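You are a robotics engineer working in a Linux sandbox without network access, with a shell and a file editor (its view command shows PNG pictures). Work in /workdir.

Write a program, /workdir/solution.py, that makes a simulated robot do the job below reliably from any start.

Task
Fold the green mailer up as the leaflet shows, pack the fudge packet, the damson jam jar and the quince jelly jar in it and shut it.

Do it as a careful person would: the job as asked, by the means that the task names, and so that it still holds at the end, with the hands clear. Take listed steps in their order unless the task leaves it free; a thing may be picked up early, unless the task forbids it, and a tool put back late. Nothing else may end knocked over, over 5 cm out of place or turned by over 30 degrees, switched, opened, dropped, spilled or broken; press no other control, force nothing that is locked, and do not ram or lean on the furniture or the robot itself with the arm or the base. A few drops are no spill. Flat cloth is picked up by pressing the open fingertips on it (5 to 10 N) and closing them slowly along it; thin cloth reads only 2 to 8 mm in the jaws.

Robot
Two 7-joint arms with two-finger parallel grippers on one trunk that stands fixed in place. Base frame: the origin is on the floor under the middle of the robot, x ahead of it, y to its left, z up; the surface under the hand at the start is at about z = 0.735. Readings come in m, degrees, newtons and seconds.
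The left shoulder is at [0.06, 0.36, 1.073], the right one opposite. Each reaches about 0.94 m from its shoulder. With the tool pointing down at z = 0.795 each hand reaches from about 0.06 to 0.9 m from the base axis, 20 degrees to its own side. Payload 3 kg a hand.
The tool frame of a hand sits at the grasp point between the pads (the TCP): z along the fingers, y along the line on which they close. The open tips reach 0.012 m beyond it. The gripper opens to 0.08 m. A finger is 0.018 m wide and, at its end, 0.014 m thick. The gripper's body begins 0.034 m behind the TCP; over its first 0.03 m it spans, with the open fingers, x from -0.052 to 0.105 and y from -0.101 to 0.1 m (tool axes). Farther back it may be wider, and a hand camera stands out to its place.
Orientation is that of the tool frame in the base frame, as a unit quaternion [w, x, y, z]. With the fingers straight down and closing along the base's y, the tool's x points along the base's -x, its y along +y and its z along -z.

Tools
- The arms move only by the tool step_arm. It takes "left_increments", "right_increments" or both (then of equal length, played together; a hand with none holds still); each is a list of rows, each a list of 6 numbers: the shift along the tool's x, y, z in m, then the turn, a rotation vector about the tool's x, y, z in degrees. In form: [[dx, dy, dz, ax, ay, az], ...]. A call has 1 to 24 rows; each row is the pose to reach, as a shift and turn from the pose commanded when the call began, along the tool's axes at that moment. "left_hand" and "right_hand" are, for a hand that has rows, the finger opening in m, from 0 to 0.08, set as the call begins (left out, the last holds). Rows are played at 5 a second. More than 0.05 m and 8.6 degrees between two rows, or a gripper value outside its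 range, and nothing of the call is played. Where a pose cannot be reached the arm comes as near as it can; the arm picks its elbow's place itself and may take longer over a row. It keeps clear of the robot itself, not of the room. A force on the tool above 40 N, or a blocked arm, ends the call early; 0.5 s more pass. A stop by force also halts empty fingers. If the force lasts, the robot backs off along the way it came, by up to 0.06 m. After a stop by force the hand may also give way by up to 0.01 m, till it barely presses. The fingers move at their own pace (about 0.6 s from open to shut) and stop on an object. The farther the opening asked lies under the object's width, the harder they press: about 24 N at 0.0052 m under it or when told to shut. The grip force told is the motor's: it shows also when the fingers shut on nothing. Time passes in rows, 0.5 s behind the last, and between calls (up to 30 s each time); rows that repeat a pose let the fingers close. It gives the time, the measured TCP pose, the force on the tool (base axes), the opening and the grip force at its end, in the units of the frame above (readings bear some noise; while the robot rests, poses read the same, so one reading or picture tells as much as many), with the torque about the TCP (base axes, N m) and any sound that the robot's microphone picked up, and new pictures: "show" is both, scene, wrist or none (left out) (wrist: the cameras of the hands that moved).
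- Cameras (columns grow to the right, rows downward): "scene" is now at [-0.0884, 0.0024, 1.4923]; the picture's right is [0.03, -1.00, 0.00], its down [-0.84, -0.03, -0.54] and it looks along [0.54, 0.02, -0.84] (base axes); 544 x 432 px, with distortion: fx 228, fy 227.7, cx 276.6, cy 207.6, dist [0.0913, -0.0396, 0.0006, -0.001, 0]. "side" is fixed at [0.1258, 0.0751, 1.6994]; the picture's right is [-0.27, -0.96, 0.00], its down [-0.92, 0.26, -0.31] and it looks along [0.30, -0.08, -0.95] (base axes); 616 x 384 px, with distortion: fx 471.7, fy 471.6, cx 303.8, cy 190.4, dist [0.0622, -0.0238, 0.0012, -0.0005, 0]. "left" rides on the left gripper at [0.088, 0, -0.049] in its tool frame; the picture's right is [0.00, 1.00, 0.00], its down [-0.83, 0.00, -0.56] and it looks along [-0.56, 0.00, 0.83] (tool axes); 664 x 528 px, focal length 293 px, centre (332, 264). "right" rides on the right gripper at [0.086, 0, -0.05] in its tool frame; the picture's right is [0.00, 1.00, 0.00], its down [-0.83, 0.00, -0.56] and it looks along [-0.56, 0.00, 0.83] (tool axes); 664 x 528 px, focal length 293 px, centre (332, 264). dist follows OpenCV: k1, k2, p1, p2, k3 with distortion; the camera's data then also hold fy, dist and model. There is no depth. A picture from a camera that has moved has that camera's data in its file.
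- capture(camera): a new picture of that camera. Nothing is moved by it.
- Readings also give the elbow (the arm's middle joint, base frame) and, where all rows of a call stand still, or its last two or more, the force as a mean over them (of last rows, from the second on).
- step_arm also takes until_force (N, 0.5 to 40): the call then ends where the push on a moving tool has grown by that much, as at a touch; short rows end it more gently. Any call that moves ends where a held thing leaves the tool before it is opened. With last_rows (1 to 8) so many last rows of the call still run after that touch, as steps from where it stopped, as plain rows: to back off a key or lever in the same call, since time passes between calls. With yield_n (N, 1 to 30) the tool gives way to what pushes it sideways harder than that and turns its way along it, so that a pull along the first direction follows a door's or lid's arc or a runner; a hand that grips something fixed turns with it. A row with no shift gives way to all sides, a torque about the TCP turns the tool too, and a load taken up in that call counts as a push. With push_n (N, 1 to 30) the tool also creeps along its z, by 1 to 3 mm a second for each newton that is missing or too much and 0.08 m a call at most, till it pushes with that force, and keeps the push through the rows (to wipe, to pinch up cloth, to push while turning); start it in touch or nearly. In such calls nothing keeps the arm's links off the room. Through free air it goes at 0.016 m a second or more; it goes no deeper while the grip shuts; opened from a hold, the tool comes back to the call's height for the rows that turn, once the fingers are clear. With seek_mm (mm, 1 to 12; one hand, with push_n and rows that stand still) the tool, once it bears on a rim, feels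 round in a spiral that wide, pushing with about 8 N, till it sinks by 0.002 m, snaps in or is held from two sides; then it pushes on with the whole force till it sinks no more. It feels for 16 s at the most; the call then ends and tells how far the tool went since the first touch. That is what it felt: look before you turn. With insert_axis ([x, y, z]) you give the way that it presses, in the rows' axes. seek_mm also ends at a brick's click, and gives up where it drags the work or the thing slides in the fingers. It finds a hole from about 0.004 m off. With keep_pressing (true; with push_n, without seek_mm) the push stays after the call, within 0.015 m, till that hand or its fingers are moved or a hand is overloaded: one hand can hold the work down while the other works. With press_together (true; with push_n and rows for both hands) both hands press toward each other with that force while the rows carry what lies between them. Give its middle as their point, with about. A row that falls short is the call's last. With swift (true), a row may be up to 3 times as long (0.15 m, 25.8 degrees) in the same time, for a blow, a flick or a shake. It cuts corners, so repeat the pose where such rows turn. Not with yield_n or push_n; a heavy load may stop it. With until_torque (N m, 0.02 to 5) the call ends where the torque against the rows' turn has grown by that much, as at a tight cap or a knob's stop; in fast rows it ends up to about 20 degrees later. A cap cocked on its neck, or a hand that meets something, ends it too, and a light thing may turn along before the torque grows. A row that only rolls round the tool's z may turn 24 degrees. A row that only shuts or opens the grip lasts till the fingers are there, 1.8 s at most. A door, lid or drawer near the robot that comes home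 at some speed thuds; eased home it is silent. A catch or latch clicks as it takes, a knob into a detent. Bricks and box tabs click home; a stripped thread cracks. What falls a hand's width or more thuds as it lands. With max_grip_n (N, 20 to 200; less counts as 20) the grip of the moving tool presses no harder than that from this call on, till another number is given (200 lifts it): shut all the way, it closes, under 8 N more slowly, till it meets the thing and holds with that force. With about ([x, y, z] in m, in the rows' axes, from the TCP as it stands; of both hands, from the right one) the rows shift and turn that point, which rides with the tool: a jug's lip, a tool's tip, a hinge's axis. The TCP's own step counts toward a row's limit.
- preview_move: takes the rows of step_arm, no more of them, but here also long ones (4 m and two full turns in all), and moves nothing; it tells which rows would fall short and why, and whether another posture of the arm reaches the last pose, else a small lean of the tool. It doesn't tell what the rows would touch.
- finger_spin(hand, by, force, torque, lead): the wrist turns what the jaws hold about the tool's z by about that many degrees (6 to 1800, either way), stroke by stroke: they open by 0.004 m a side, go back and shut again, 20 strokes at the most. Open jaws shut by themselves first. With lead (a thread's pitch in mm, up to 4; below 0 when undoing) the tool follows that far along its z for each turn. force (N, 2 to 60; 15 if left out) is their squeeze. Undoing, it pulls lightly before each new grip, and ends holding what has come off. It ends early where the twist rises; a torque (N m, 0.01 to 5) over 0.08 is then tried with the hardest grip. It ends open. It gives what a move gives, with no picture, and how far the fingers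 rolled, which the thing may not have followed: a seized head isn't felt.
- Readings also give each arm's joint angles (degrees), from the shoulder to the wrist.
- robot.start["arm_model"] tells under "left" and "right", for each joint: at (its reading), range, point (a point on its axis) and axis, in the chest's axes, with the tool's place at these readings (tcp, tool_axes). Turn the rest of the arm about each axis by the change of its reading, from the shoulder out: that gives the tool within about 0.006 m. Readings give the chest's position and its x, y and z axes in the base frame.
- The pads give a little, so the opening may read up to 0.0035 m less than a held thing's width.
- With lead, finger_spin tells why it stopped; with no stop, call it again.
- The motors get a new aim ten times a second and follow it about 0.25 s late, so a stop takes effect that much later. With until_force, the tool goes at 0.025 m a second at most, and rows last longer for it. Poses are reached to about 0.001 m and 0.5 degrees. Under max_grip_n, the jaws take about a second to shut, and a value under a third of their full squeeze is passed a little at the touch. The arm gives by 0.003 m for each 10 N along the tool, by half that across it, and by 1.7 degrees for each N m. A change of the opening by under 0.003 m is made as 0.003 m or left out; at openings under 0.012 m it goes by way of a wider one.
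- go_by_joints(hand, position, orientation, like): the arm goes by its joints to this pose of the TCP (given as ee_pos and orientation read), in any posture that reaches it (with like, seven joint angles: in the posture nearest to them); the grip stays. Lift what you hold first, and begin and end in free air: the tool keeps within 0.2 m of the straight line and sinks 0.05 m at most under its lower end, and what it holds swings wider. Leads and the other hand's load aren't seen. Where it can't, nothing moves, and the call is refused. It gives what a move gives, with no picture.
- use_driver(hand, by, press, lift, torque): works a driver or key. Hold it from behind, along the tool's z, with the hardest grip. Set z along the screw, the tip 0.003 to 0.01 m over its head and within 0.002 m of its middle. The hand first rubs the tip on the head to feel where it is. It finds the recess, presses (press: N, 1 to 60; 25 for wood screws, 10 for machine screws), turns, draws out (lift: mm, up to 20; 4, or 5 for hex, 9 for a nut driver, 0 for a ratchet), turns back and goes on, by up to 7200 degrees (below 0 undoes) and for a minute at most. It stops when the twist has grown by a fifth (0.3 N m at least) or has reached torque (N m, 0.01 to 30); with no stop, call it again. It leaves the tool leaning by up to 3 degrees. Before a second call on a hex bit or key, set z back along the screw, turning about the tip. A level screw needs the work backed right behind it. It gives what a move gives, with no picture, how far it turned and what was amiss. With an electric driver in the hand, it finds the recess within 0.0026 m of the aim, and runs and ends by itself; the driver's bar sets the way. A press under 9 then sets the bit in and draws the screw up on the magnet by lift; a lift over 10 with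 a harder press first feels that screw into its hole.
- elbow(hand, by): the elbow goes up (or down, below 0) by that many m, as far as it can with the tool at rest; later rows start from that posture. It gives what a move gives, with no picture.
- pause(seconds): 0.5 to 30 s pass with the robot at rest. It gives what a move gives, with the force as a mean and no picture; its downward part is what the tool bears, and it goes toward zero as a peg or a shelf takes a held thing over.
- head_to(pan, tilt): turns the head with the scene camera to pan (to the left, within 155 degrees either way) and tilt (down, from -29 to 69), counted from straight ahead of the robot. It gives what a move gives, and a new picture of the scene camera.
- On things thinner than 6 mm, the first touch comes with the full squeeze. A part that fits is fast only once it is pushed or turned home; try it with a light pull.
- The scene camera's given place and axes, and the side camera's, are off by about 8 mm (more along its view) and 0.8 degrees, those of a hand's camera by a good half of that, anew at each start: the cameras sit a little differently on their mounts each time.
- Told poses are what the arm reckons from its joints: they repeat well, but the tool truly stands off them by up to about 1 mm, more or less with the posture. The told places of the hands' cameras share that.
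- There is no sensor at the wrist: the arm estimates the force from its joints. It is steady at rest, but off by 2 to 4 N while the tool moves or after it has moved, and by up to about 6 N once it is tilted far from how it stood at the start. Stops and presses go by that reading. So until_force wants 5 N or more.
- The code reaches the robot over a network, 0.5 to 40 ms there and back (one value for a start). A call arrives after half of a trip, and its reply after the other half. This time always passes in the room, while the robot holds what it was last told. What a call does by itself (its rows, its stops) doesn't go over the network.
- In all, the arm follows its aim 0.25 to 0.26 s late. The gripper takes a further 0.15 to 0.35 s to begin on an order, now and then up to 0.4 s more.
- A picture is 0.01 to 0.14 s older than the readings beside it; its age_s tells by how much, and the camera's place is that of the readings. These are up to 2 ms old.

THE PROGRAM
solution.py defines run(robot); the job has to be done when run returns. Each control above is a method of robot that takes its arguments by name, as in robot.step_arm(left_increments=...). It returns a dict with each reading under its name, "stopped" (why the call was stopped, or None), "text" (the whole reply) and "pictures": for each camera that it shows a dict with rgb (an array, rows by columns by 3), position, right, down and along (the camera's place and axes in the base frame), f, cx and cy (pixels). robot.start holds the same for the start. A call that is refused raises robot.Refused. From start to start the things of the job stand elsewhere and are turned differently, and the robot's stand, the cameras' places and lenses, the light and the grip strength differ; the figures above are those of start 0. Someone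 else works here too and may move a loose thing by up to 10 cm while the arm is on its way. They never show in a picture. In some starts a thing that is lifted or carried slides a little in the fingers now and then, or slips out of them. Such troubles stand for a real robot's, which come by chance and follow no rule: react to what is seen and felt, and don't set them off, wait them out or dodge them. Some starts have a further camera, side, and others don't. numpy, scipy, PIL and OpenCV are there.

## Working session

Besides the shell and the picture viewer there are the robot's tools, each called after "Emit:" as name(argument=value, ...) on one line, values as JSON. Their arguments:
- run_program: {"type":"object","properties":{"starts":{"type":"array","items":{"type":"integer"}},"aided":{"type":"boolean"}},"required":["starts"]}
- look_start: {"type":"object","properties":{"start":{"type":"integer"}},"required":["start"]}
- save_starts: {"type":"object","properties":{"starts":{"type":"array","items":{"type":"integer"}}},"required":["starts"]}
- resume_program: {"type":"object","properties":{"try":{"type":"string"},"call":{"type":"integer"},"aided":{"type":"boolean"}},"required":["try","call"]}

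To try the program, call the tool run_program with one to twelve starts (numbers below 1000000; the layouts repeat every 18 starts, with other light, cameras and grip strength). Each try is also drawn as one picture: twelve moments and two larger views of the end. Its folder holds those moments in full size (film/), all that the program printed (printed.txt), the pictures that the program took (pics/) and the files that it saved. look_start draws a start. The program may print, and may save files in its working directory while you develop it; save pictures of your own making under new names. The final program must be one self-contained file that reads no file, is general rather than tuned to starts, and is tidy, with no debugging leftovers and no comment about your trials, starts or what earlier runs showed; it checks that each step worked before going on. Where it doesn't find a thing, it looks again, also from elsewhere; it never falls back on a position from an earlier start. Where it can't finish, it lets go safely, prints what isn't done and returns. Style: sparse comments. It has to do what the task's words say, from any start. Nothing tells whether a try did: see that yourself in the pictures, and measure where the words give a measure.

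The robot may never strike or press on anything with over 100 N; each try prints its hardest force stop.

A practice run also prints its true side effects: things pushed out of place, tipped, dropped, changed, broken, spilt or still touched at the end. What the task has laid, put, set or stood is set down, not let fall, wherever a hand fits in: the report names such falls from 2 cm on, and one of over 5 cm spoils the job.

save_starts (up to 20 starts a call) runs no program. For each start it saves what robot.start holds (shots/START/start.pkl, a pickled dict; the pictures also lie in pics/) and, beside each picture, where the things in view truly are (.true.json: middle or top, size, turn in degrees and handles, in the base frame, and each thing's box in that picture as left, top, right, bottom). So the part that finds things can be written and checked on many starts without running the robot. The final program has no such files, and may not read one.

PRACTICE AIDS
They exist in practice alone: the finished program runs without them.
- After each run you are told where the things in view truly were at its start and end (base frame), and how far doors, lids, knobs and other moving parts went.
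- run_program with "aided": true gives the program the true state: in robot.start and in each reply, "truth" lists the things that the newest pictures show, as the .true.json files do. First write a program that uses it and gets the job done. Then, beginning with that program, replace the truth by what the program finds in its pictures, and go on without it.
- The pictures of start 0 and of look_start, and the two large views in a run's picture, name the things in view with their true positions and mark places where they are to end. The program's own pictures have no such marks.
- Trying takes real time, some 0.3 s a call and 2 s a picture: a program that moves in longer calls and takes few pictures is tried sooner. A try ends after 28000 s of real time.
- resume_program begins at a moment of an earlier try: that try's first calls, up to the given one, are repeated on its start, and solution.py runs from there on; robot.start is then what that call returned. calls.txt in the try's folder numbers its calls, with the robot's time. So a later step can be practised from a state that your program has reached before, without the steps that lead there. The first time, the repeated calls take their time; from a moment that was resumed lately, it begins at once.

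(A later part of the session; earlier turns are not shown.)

View /tmp/m0.png

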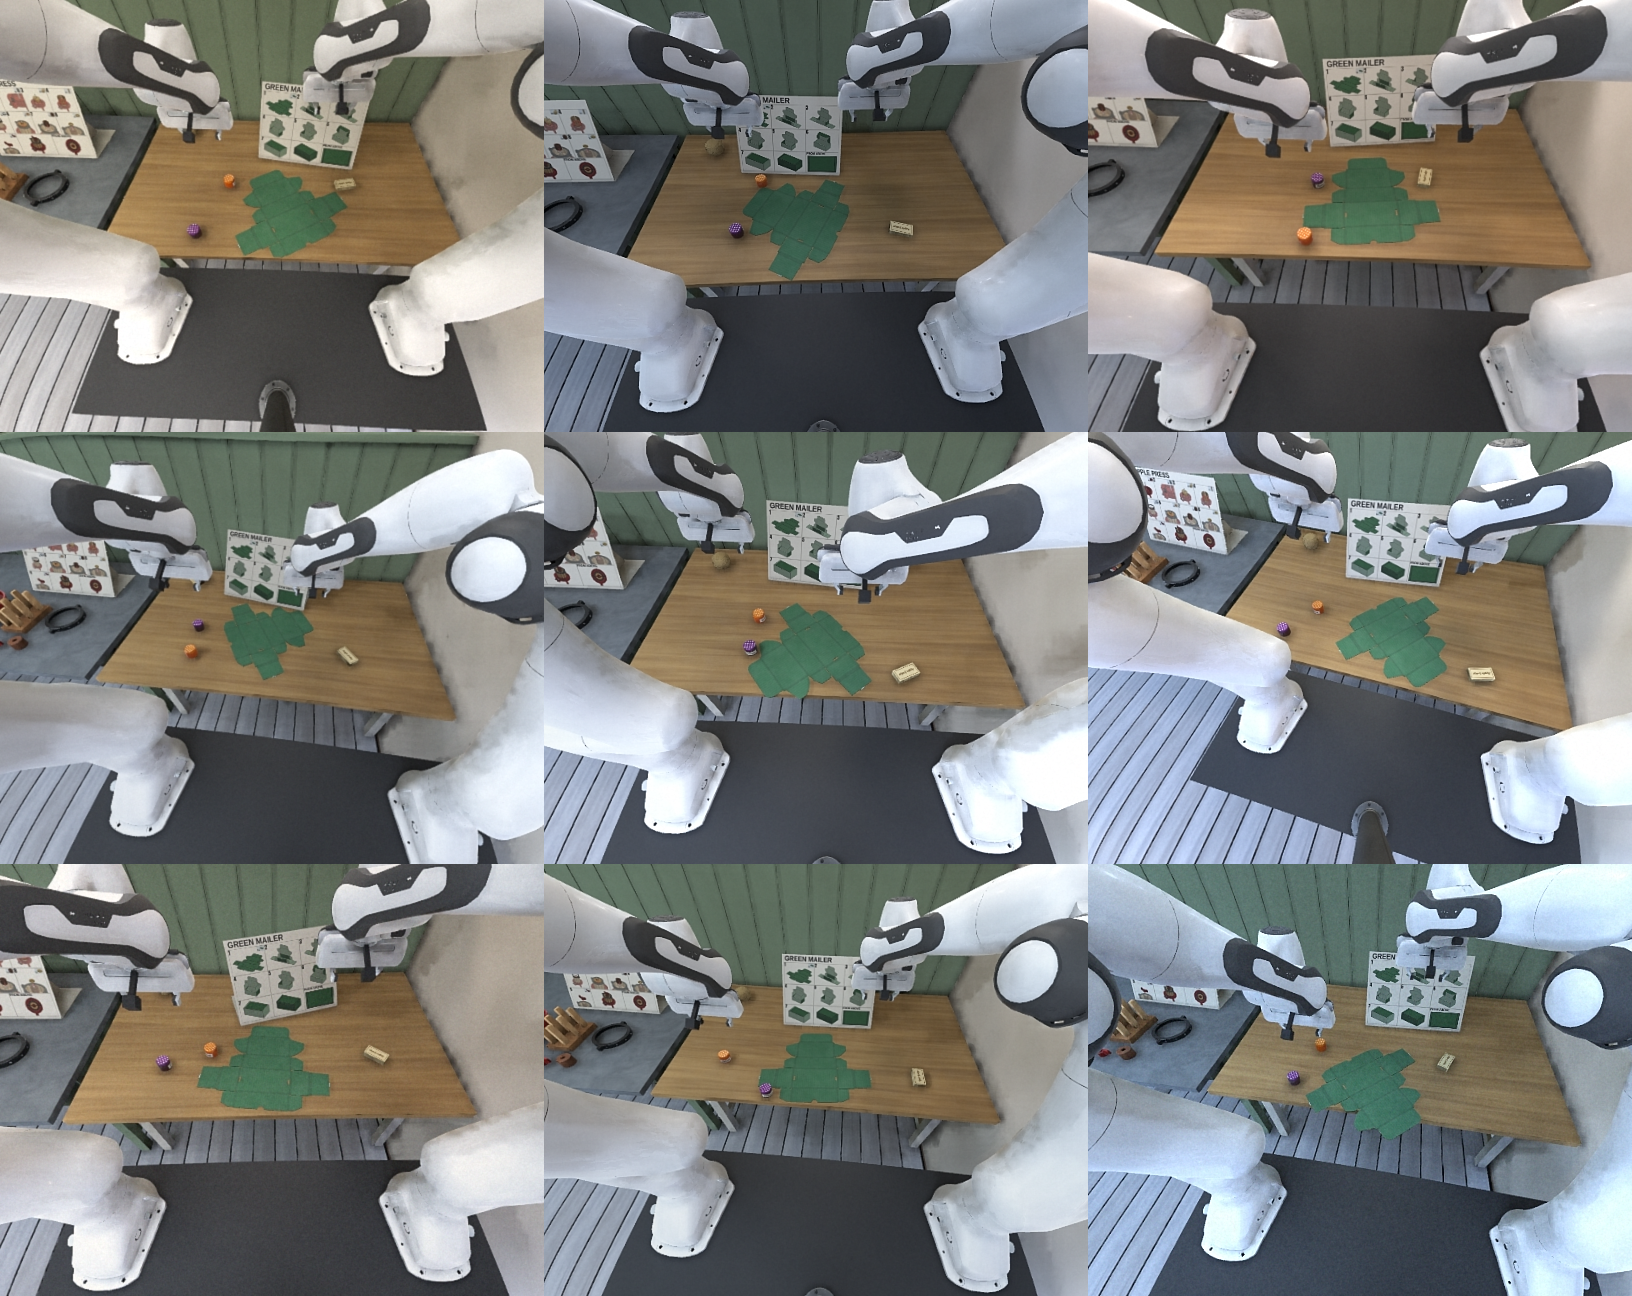

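View /tmp/leaf.png

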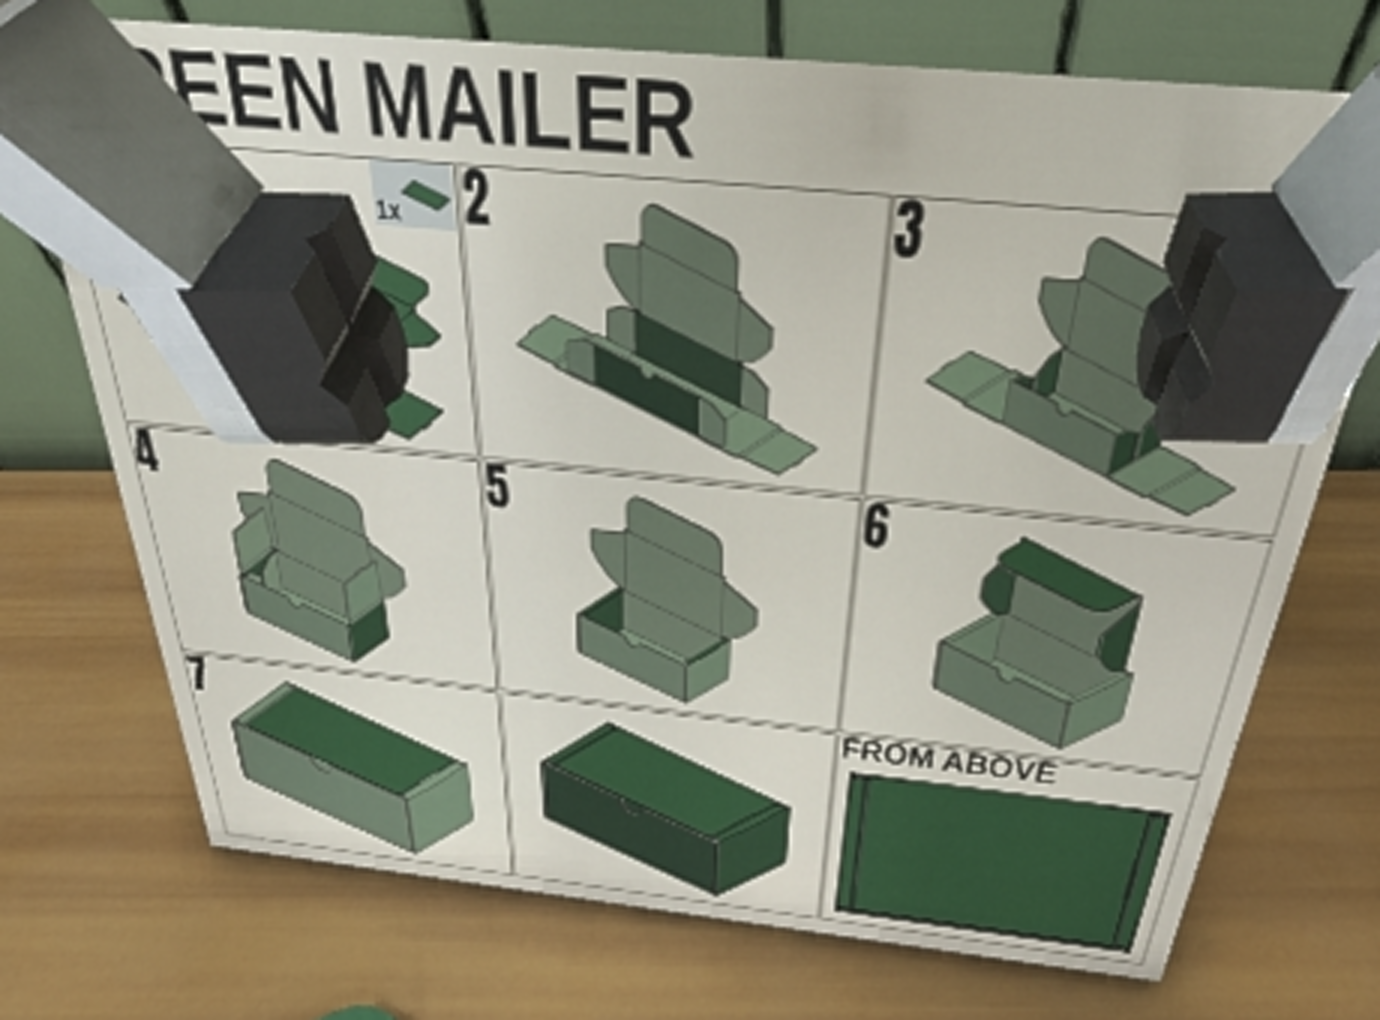

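View /tmp/side.png

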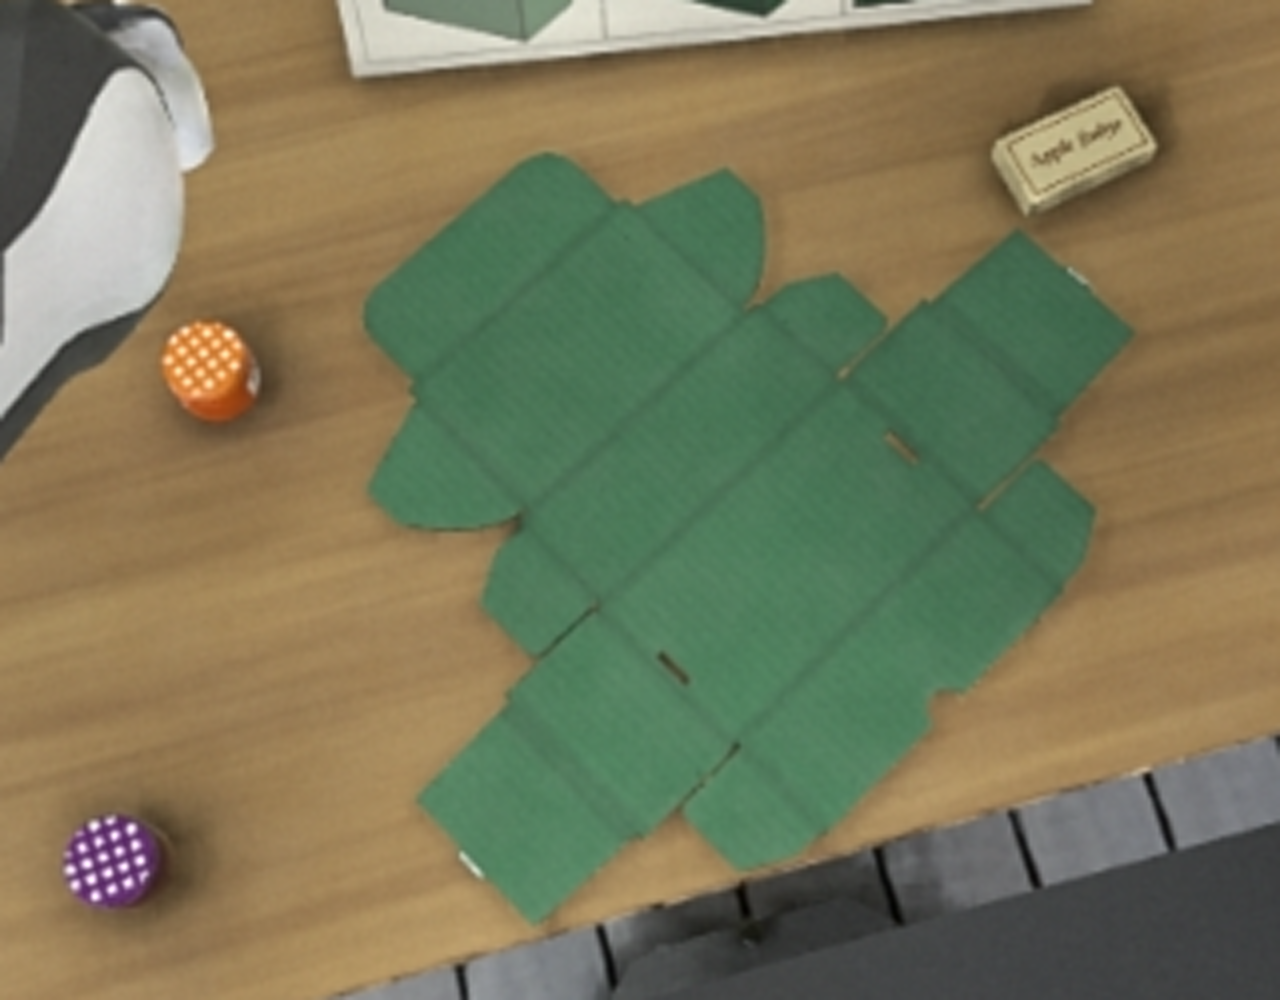

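View /tmp/m1.png

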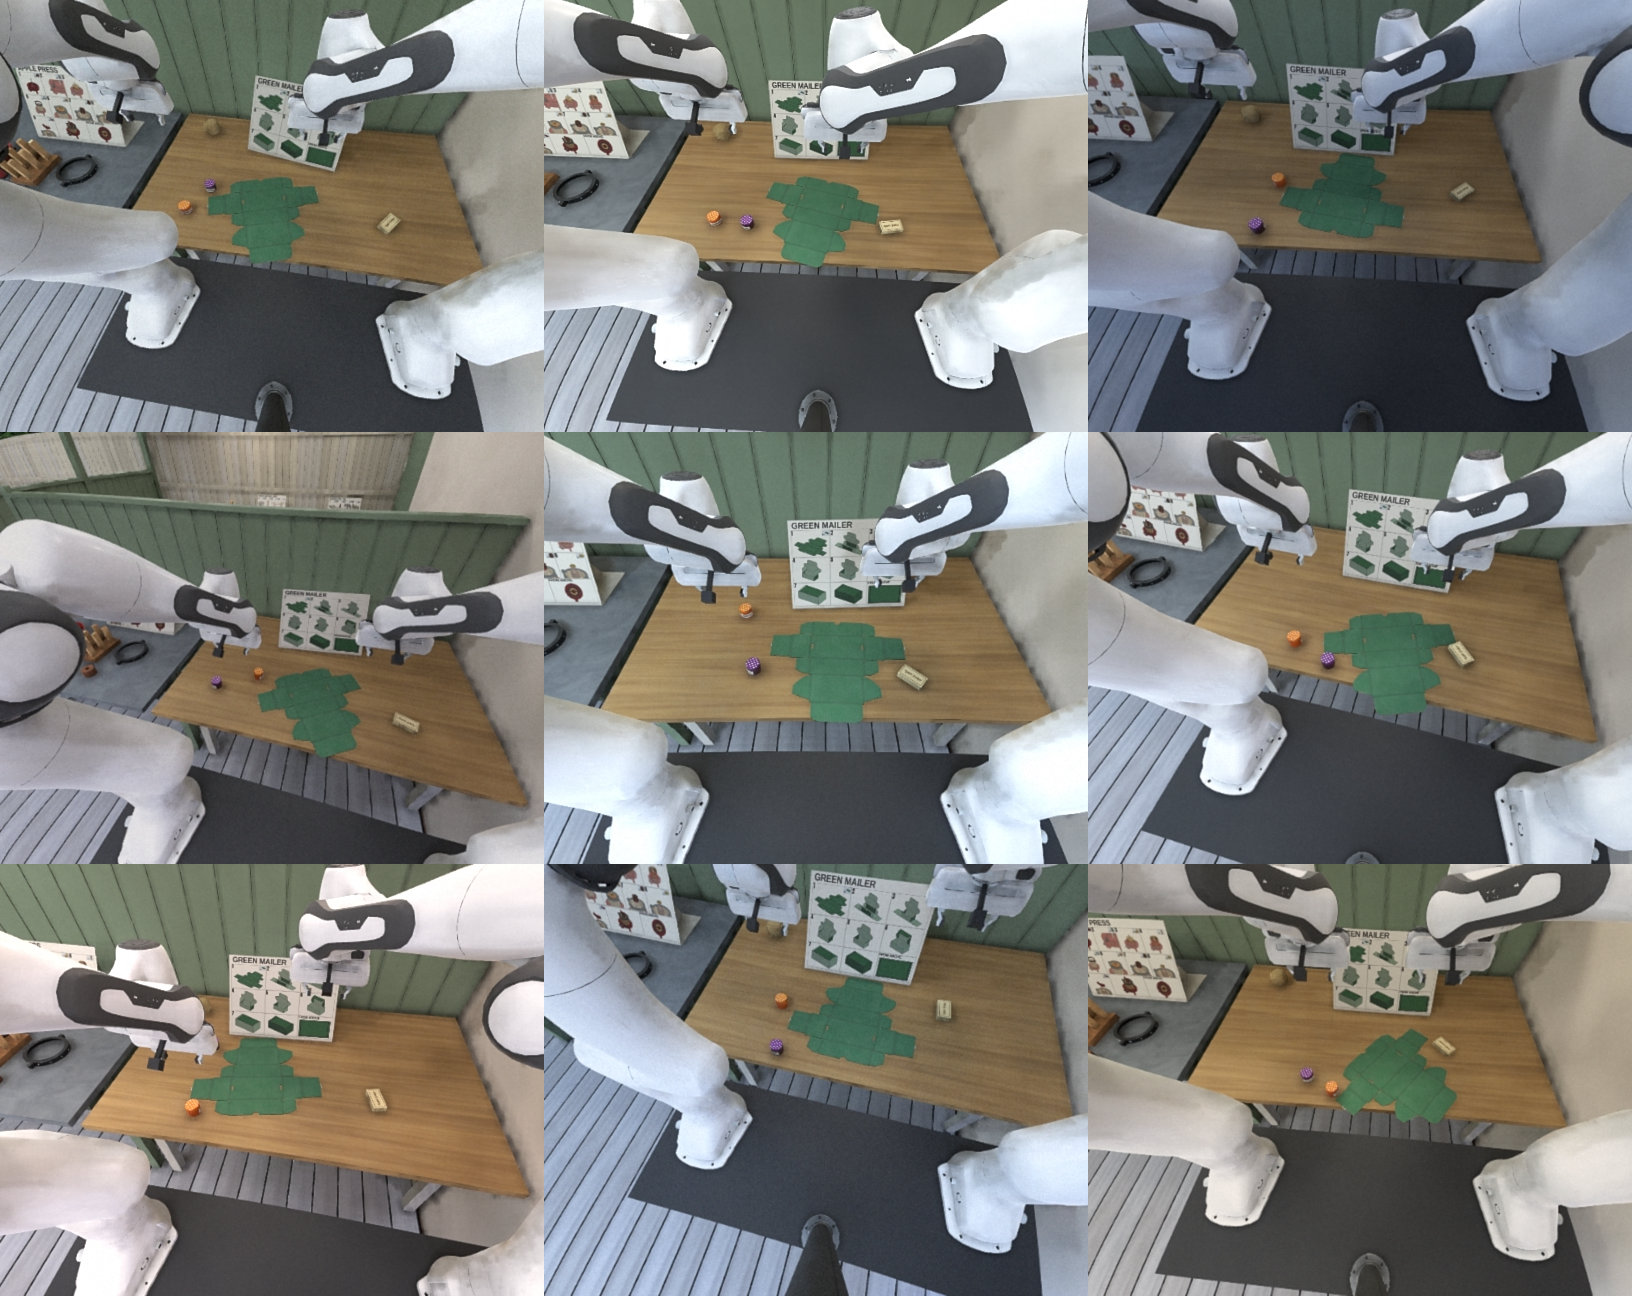

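```bash
mkdir -p /workdir/dev && cd /workdir/dev && cat > lib0.py <<'E'
import numpy as np, cv2, pickle
from scipy.spatial.transform import Rotation as Rot, Slerp
A=np.array
def rx(a): return Rot.from_euler('x',a,degrees=True).as_matrix()
def ry(a): return Rot.from_euler('y',a,degrees=True).as_matrix()
def rz(a): return Rot.from_euler('z',a,degrees=True).as_matrix()
DOWN=np.diag([-1.,1,-1])
def qmat(q): return Rot.from_quat([q[1],q[2],q[3],q[0]]).as_matrix()
def matq(R):
    q=Rot.from_matrix(R).as_quat(); return [float(q[3]),*map(float,q[:3])]
class Bot:
    def __init__(s,robot):
        s.r=robot; s.last=robot.start; s.cmd={}; s.th={}
        s.note(robot.start)
        for h in('left','right'): s.sync(h)
    def note(s,o):
        if 'left_ee_pos' in o: s.last=o
        t=o.get('truth')
        if t:
            if isinstance(t,dict): t=t.get('things',t)
            for x in t: s.th[x['name'].replace('green mailer ','')]=x
        return o
    def pose(s,h): return A(s.last[h+'_ee_pos']),qmat(s.last[h+'_orientation'])
    def sync(s,h): s.cmd[h]=s.pose(h)
    def F(s,h): return A(s.last[h+'_wrist_force'])
    def path(s,h,pts,ds,da):
        p,R=s.cmd[h]; out=[]
        for q,Q in pts:
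            q=A(q,float); Q=R if Q is None else Q
            rv=Rot.from_matrix(R.T@Q).as_rotvec()
            n=max(1,int(np.ceil(max(np.linalg.norm(q-p)/ds,np.degrees(np.linalg.norm(rv))/da)-1e-9)))
            for i in range(1,n+1): out.append((p+(q-p)*i/n,R@Rot.from_rotvec(rv*i/n).as_matrix()))
            p,R=q,Q
        return out
    def go(s,left=None,right=None,ds=.04,da=8,lh=None,rh=None,tag=None,**kw):
        P={h:s.path(h,v,ds,da) for h,v in(('left',left),('right',right)) if v is not None}
        n=max(map(len,P.values()))
        for h in P: P[h]+=[P[h][-1]]*(n-len(P[h]))
        for i in range(0,n,24):
            a=dict(kw)
            if i+24<n: a.pop('show',None)
            for h in P:
                p,R=s.cmd[h]
                a[h+'_increments']=[[*map(float,R.T@(q-p)),*map(float,Rot.from_matrix(R.T@Q).as_rotvec(degrees=True))] for q,Q in P[h][i:i+24]]
            if lh is not None and i==0: a['left_hand']=lh
            if rh is not None and i==0: a['right_hand']=rh
            o=s.note(s.r.step_arm(**a))
            for h in P: s.cmd[h]=P[h][i:i+24][-1]
            if o['stopped']:
                print('STOP',o['stopped'])
                for h in P: s.sync(h)
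                break
        if tag is not None: s.say(tag,P)
        return o
    def say(s,tag,hs=('left','right')):
        for h in hs:
            p,R=s.pose(h)
            print(f"{tag} t={s.last['time']} {h} p={p} err={(1000*(p-s.cmd[h][0])).round(1)} aerr={Rot.from_matrix(R@s.cmd[h][1].T).as_rotvec(degrees=True).round(1)} F={s.F(h)} M={s.last[h+'_moment']} o={s.last[h+'_opening']} g={s.last[h+'_grip_force']} q={s.last[h+'_joint angles']}")
        for k in s.last:
            if 'sound' in k: print('  SOUND',s.last[k])
    def cap(s,c): return s.note(s.r.capture(camera=c))
    def ang(s):
        print('   ANG',{k:v['now'] for k,v in s.th.items() if 'now' in v and abs(v['now'])>.5}, 'base',[s.th['green mailer'][k] for k in('centre','yaw','tilt')])
    def frame(s):
        m=s.th['green mailer']; c=A(m['centre']); c[2]=.735
        s.c=c; s.M=rz(m['yaw'])
    def w(s,x,y,z): return s.c+s.M@A([x,y,z])/1000
    def o(s,R): return s.M@R
E
cat > e1.py <<'E'
def run(robot):
    b=Bot(robot); b.frame(); print(type(robot.start['truth']))
    D=rz(90)@DOWN
    o=b.go(left=[((.45,.40,1.05),DOWN)],right=[(b.w(0,-20,260),b.o(D@ry(30)))],show='both',tag='look',lh=0,rh=.08)
    print(o['text']); print(o.keys())
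    b.go(right=[(b.w(0,120,220),b.o(D@ry(30)))],show='wrist',tag='look')
    b.go(right=[(b.w(120,-20,120),b.o(D@ry(30)))],show='wrist',tag='look')
    b.go(right=[(b.w(80,160,120),b.o(D@ry(30)))],show='wrist',tag='look')
    b.go(right=[(b.w(0,-150,100),b.o(D)),(b.w(0,-150,25),b.o(D))],rh=0,tag='above')
    o=b.go(right=[(b.w(0,-150,0),None)],ds=.002,until_force=5,tag='table'); print(o['text'])
    b.note(robot.pause(seconds=1)); b.say('rest')
    b.go(right=[(b.w(0,-150,30),None),(b.w(0,0,30),None),(b.w(0,0,25),None)],tag='above')
    o=b.go(right=[(b.w(0,0,0),None)],ds=.002,until_force=5,tag='card'); print(o['text'])
    b.note(robot.pause(seconds=1)); b.say('rest')
    b.go(right=[(b.w(0,0,30),None),((.45,-.05,.95),DOWN)],tag='up')
    b.go(left=[((.45,.22,.93),rz(-90)@DOWN@ry(-40))],show='wrist',tag='lookhand')
    b.go(left=[((.45,.22,.93),None)],right=[((.45,-.05,.95),rz(90)@DOWN)],show='both',tag='lookhand')
E
cat > mk.sh <<'E'
#!/bin/bash
cd /workdir/dev; cat "$@" > ../solution.py
E
chmod +x mk.sh; ./mk.sh lib0.py e1.py
```

```text
(no output)
```

Emit:
run_program(starts=[2], aided=true)

```text
start 2: the program ran to its end; ended at 29 s after 13 calls; force stops 1, the hardest at 40 N; side effects: none; picture: runs/002_start2/film.png
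truly, at the start (base frame, m): green mailer middle [0.464, -0.002, 0.736], turned -85.0 degrees; fudge packet middle [0.624, -0.192, 0.744], turned -12.0 degrees; green mailer inside top [0.468, -0.002, 0.738], turned -85.0 degrees; damson jam jar middle [0.586, 0.19, 0.755], turned -38.0 degrees; quince jelly jar middle [0.36, 0.197, 0.755], turned 64.0 degrees; green mailer left inner wall middle [0.448, 0.188, 0.736], turned to -0.0 degrees (shut 90.0, open 0.0); green mailer left wall top middle [0.451, 0.155, 0.736], turned to -0.0 degrees (shut 90.0, open 0.0); green mailer left outer wall middle [0.454, 0.12, 0.736], turned to -0.0 degrees (shut 90.0, open 0.0); green mailer left back ear middle [0.534, 0.113, 0.736], turned to 0.0 degrees (shut 90.0, open 0.0); green mailer right inner wall middle [0.481, -0.193, 0.736], turned to -0.0 degrees (shut 90.0, open 0.0); green mailer right wall top middle [0.478, -0.159, 0.736], turned to -0.0 degrees (shut 90.0, open 0.0); green mailer left front ear middle [0.376, 0.099, 0.736], turned to -0.0 degrees (shut 90.0, open 0.0); green mailer right outer wall middle [0.475, -0.124, 0.736], turned to -0.0 degrees (shut 90.0, open 0.0); green mailer right back ear middle [0.553, -0.104, 0.736], turned to 0.0 degrees (shut 90.0, open 0.0); green mailer left lid wing middle [0.614, 0.114, 0.736], turned to 0.0 degrees (shut 90.0, open 0.0); green mailer right front ear middle [0.395, -0.118, 0.736], turned to -0.0 degrees (shut 90.0, open 0.0)
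truly, at the end (base frame, m): green mailer middle [0.465, -0.002, 0.737], turned -85.0 degrees; fudge packet middle [0.624, -0.192, 0.744], turned -12.0 degrees; green mailer inside top [0.469, -0.002, 0.738], turned -85.0 degrees; damson jam jar middle [0.586, 0.19, 0.755], turned -38.0 degrees; quince jelly jar middle [0.36, 0.197, 0.755], turned 64.0 degrees; green mailer left inner wall middle [0.448, 0.189, 0.737], turned to -0.0 degrees (shut 90.0, open 0.0); green mailer left wall top middle [0.451, 0.155, 0.737], turned to -0.0 degrees (shut 90.0, open 0.0); green mailer left outer wall middle [0.454, 0.12, 0.737], turned to 0.0 degrees (shut 90.0, open 0.0); green mailer front wall middle [0.385, -0.009, 0.737], turned to 0.0 degrees (shut 90.0, open 0.0); green mailer right outer wall middle [0.475, -0.124, 0.737], turned to 0.0 degrees (shut 90.0, open 0.0); green mailer right front ear middle [0.395, -0.117, 0.737], turned to 0.0 degrees (shut 90.0, open 0.0); green mailer left back ear middle [0.534, 0.113, 0.737], turned to 0.0 degrees (shut 90.0, open 0.0); green mailer left front ear middle [0.376, 0.1, 0.737], turned to 0.0 degrees (shut 90.0, open 0.0); green mailer back wall middle [0.545, 0.005, 0.737], turned to -0.0 degrees (shut 90.0, open 0.0); green mailer right wall top middle [0.478, -0.159, 0.737], turned to -0.0 degrees (shut 90.0, open 0.0); green mailer right back ear middle [0.553, -0.103, 0.737], turned to 0.0 degrees (shut 90.0, open 0.0)
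truly, parts that move: green mailer left inner wall turns from 90 (shut) to 0 (open) degrees: -0 at the start, -0 to -0 on the way, -0 at the end; green mailer left wall top turns from 90 (shut) to 0 (open) degrees: -0 at the start, -0 to -0 on the way, -0 at the end; green mailer left outer wall turns from 90 (shut) to 0 (open) degrees: -0 at the start, -0 to -0 on the way, 0 at the end; green mailer left back ear turns from 90 (shut) to 0 (open) degrees: 0 at the start, 0 to 0 on the way, 0 at the end; green mailer right inner wall turns from 90 (shut) to 0 (open) degrees: -0 at the start, -0 to -0 on the way, -0 at the end; green mailer right wall top turns from 90 (shut) to 0 (open) degrees: -0 at the start, -0 to -0 on the way, -0 at the end; green mailer left front ear turns from 90 (shut) to 0 (open) degrees: -0 at the start, -0 to -0 on the way, 0 at the end; green mailer right outer wall turns from 90 (shut) to 0 (open) degrees: -0 at the start, -0 to -0 on the way, 0 at the end
.6, 32.6, 8.5, 126.9, -12.8, 21.4, 45.6]
STOP stopped in row 7 (right hand): the force on the tool changed by as much as was asked; the commanded pose now lies on the row's line, as far along as the tool got
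card t=19.1 right p=[ 0.463  -0.0029  0.7503] err=[0. 0. 0.] aerr=[0. 0. 0.] F=[-0.4  0.5  1.8] M=[0.01, -0.03, 0.09] o=0.0 g=0.1 q=[31.9, 34.0, 8.0, 126.4, -13.1, 20.5, 45.8]
time: 19.1
left_ee_pos: [0.4497, 0.3996, 1.0496]
left_orientation: [0.002, 0.003, 1.0, -0.002]
left_wrist_force: [-1.4, 0.8, 0.7]
left_moment: [0.07, -0.25, 0.03]
left_opening: 0.0
left_grip_force: 26.8
left_joint angles: [0.8, -26.3, -6.4, 148.6, -3.1, 57.4, -3.6]
left_elbow: [-0.0061, 0.3703, 1.393]
right_ee_pos: [0.463, -0.0029, 0.7503]
right_orientation: [0.0, -0.044, 0.999, -0.001]
right_wrist_force: [-0.4, 0.5, 1.8]
right_moment: [0.01, -0.03, 0.09]
right_opening: 0.0
right_grip_force: 0.1
right_joint angles: [31.9, 34.0, 8.0, 126.4, -13.1, 20.5, 45.8]
right_elbow: [0.2612, -0.221, 1.2889]
right joints allow a turn about the tool's z of: [120.0, -290.0]
chest position: [0.0001, 0.0, 1.0729]
chest axes: [[1.0, 0.0, 0.0], [0.0, 1.0, 0.0], [0.0, 0.0, 1.0]]
head pan, tilt: [2.7, 53.1]
stops so far: 1, the hardest at 40 N
stopped in row 7 (right hand): the force on the tool changed by as much as was asked; the commanded pose now lies on the row's line, as far along as the tool got
rest t=20.6 left p=[0.4497 0.3996 1.0496] err=[-0.3 -0.4 -0.4] aerr=[-0.2 -0.2 -0.3] F=[-1.4  0.8  0.7] M=[0.07, -0.25, 0.03] o=0.0 g=26.9 q=[0.8, -26.3, -6.4, 148.6, -3.1, 57.4, -3.6]
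rest t=20.6 right p=[ 0.4631 -0.0028  0.7503] err=[0.1 0.1 0. ] aerr=[0. 0. 0.] F=[-0.2  0.7  1.5] M=[0.0, -0.02, 0.09] o=0.0 g=0.0 q=[32.0, 34.0, 8.0, 126.4, -13.1, 20.5, 45.8]
up t=23.1 right p=[ 0.4512 -0.0488  0.9499] err=[ 1.2  1.2 -0.1] aerr=[ 0.1 -0.1  0.2] F=[ 1.  -0.4  0.8] M=[0.11, -0.05, 0.09] o=0.0 g=0.1 q=[24.9, 1.9, 13.6, 136.1, -0.6, 42.0, 38.8]
lookhand t=26.2 left p=[0.4495 0.2193 0.9303] err=[-0.5 -0.7  0.3] aerr=[-0.3 -0.3 -0.1] F=[0.7 0.4 1.7] M=[0.17, 0.18, -0.14] o=0.0 g=27.2 q=[60.5, -11.9, -51.5, 154.2, 53.1, 39.2, -125.2]
lookhand t=29.2 left p=[0.4495 0.2192 0.9302] err=[-0.5 -0.8  0.2] aerr=[-0.2 -0.2 -0.1] F=[1.1 0.5 1.7] M=[0.15, 0.2, -0.17] o=0.0 g=26.7 q=[60.5, -11.9, -51.5, 154.2, 53.1, 39.1, -125.0]
lookhand t=29.2 right p=[ 0.4515 -0.0488  0.9498] err=[ 1.5  1.2 -0.2] aerr=[ 0.1 -0.2  0.2] F=[ 0.9 -0.8  0.2] M=[0.15, 0.06, -0.04] o=0.0 g=0.1 q=[22.9, 1.9, 15.7, 136.1, -0.9, 41.8, -51.0]
```

```bash
cd /workdir/runs/002_start2; ls . pics film; head -c 5000 printed.txt; cat calls.txt | cut -c1-200
```

```text
.:
calls.txt
film
film.png
pics
printed.txt
solution.py

film:
00_0s.png
01_3s.png
02_3s.png
03_8s.png
04_13s.png
05_13s.png
06_19s.png
07_19s.png
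08_26s.png
09_29s.png
10_29s.png
11_29s.png

pics:
000_left.json
000_left.png
000_right.json
000_right.png
000_scene.json
000_scene.png
000_side.json
000_side.png
001_left.json
001_left.png
001_right.json
001_right.png
001_scene.json
001_scene.png
002_right.json
002_right.png
003_right.json
003_right.png
004_right.json
004_right.png
015_left.json
015_left.png
017_left.json
017_left.png
017_right.json
017_right.png
017_scene.json
017_scene.png
<class 'list'>
look t=2.6 left p=[0.4499 0.4    1.0495] err=[-0.1  0.  -0.5] aerr=[-0.2 -0.2 -0.3] F=[-0.1  0.2  1.3] M=[0.01, 0.01, -0.05] o=0.0 g=26.9 q=[0.8, -26.2, -6.4, 148.5, -3.1, 57.4, -3.6]
look t=2.6 right p=[ 0.4437 -0.0041  0.9952] err=[-0.4 -0.4  0.2] aerr=[-0.1 -0.1 -0.1] F=[1.1 0.8 2.1] M=[0.08, 0.05, 0.01] o=0.08 g=0.0 q=[22.7, 15.8, 15.8, 108.2, 11.9, 82.1, 29.5]
time: 2.6
left_ee_pos: [0.4499, 0.4, 1.0495]
left_orientation: [0.002, 0.003, 1.0, -0.002]
left_wrist_force: [-0.1, 0.2, 1.3]
left_moment: [0.01, 0.01, -0.05]
left_opening: 0.0
left_grip_force: 26.9
left_joint angles: [0.8, -26.2, -6.4, 148.5, -3.1, 57.4, -3.6]
left_elbow: [-0.0061, 0.3703, 1.393]
right_ee_pos: [0.4437, -0.0041, 0.9952]
right_orientation: [-0.258, -0.041, 0.965, -0.012]
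right_wrist_force: [1.1, 0.8, 2.1]
right_moment: [0.08, 0.05, 0.01]
right_opening: 0.08
right_grip_force: 0.0
right_joint angles: [22.7, 15.8, 15.8, 108.2, 11.9, 82.1, 29.5]
right_elbow: [0.2011, -0.277, 1.355]
left joints allow a turn about the tool's z of: [250.0, -170.0]
right joints allow a turn about the tool's z of: [90.0, -290.0]
chest position: [0.0001, 0.0, 1.0729]
chest axes: [[1.0, 0.0, 0.0], [0.0, 1.0, 0.0], [0.0, 0.0, 1.0]]
head pan, tilt: [2.7, 53.1]
dict_keys(['stopped', 'text', 'time', 'left_ee_pos', 'left_orientation', 'left_wrist_force', 'left_moment', 'left_opening', 'left_grip_force', 'left_joint angles', 'left_elbow', 'right_ee_pos', 'right_orientation', 'right_wrist_force', 'right_moment', 'right_opening', 'right_grip_force', 'right_joint angles', 'right_elbow', "left joints allow a turn about the tool's z of", "right joints allow a turn about the tool's z of", 'chest position', 'chest axes', 'head pan, tilt', 'truth', 'pictures'])
look t=3.9 right p=[0.5838 0.0078 0.9556] err=[ 0.3 -0.7  0.6] aerr=[-0.1  0.   0. ] F=[-1.   0.5  2.5] M=[0.11, -0.22, 0.06] o=0.08 g=0.1 q=[22.4, 41.5, 12.4, 73.5, 5.6, 92.4, 27.6]
look t=6.5 right p=[ 0.4542 -0.123   0.8552] err=[-0.3  0.3  0.2] aerr=[-0.1 -0.1  0. ] F=[-0.1  1.4  1.8] M=[0.17, -0.08, 0.08] o=0.08 g=0.0 q=[16.0, 20.6, 11.3, 124.2, 7.9, 63.6, 17.4]
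look t=8.0 right p=[ 0.6302 -0.0669  0.8542] err=[-0.2  0.9 -0.8] aerr=[-0.2 -0.1  0. ] F=[-0.4  1.2  1.5] M=[0.02, -0.2, 0.12] o=0.08 g=0.0 q=[18.1, 49.9, 8.9, 73.5, 3.2, 85.3, 19.5]
above t=10.9 right p=[ 0.3136 -0.0144  0.7601] err=[-1.   0.7  0.1] aerr=[-0.1 -0.   0. ] F=[0.3 1.2 1.2] M=[-0.03, 0.01, 0.1] o=0.0 g=26.7 q=[43.7, 23.0, 6.7, 147.7, -16.0, 9.9, 60.5]
STOP stopped in row 9 (right hand): the force on the tool passed its limit at 40 N (the readings are from after the stop); the commanded pose is now the measured one
table t=13.1 right p=[ 0.3143 -0.0142  0.7476] err=[0. 0. 0.] aerr=[0. 0. 0.] F=[0.2 1.2 0.4] M=[0.08, -0.01, 0.07] o=0.0 g=0.1 q=[44.9, 25.4, 5.4, 146.8, -16.6, 8.3, 61.1]
time: 13.1
left_ee_pos: [0.4497, 0.3996, 1.0495]
left_orientation: [0.002, 0.003, 1.0, -0.002]
left_wrist_force: [-0.3, 0.7, 0.7]
left_moment: [0.03, -0.14, 0.1]
left_opening: 0.0
left_grip_force: 27.2
left_joint angles: [0.8, -26.3, -6.4, 148.6, -3.1, 57.4, -3.6]
left_elbow: [-0.0061, 0.3703, 1.393]
right_ee_pos: [0.3143, -0.0142, 0.7476]
right_orientation: [0.0, -0.044, 0.999, -0.001]
right_wrist_force: [0.2, 1.2, 0.4]
right_moment: [0.08, -0.01, 0.07]
right_opening: 0.0
right_grip_force: 0.1
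right_joint angles: [44.9, 25.4, 5.4, 146.8, -16.6, 8.3, 61.1]
right_elbow: [0.2031, -0.207, 1.3232]
right joints allow a turn about the tool's z of: [120.0, -310.0]
chest position: [0.0001, 0.0, 1.0729]
chest axes: [[1.0, 0.0, 0.0], [0.0, 1.0, 0.0], [0.0, 0.0, 1.0]]
head pan, tilt: [2.7, 53.1]
stops so far: 1, the hardest at 40 N
stopped in row 9 (right hand): the force on the tool passed its limit at 40 N (the readings are from after the stop); the commanded pose is now the measured one
rest t=14.6 left p=[0.4497 0.3996 1.0496] err=[-0.3 -0.4 -0.4] aerr=[-0.2 -0.2 -0.3] F=[-0.4  0.9  0.7] M=[0.01, -0.16, 0.09] o=0.0 g=27.3 q=[0.8, -26.3, -6.4, 148.6, -3.1, 57.4, -3.6]
rest t=14.6 right p=[ 0.3143 -0.0141  0.7478] err=[0.  0.1 0.2] aerr=[0. 0. 0.] F=[0.1 1.3 0.3] M=[0.06, -0.01, 0.08] o=0.0 g=0.0 q=[44.9, 25.3, 5.4, 146.8, -16.6, 8.3, 61.1]
above t=17.1 right p=[ 0.4635 -0.0028  0.7597] err=[-0.5 -0.8 -0.3] aerr=[0. 0. 0.] F=[-0.3 -0.2  0.3] M=[0.14, -0.07, 0.0] o=0.0 g=0.2 q=[31.6, 32.6, 8.5, 126.9, -12.8, 21.4, 45.6]
STOP stopped in row 7 (right hand): the force on the tool changed by as much as was asked; the commanded pose now lies on the row's line, as far along as the tool got
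card t=19.1 right p=[ 0.463  -0.0029  0.7503] err=[0. 0. 0.] aerr=[0. 0. 0.] F=[-0.4  0.5  1.8] M=[0.01, -0.03, 0.09] o=0.0 g=0.1 q=[31.9, 34.0, 8.0, 126.4, -13.1, 20.5, 45.8]
time: 19.1
left_ee_pos: [0.4497, 0.3996, 1.0496]
left_orientation: [0.002, 0.003, 1.0, -0.002]
left_wrist_force: [-1.4, 0.8, 0.7]
left_moment: [0.07, -0.25, 0.03]
left_opening: 0.0
left_grip_force: 26.8
left_joint angles: [0.8, -26.3, -6.4, 148.6, -3.1, 57.4, -3.6]
left_elbow: [-0.0061, 0.3703, 1.393]1 2.6 s step_arm
2 3.9 s step_arm
3 6.5 s step_arm
4 8.0 s step_arm
5 10.9 s step_arm
6 13.1 s step_arm
7 14.6 s pause
8 17.1 s step_arm
9 19.1 s step_arm
10 20.6 s pause
11 23.1 s step_arm
12 26.2 s step_arm
13 29.2 s step_arm
```

```bash
cd /workdir/runs/002_start2/pics; python3 -c "
import cv2,numpy as np
L=[cv2.imread(f) for f in ['001_right.png','003_right.png','004_right.png','015_left.png','017_left.png','017_right.png']]
cv2.imwrite('/tmp/a.png',np.vstack([np.hstack(L[:3]),np.hstack(L[3:])]))"
```

```text
(no output)
```

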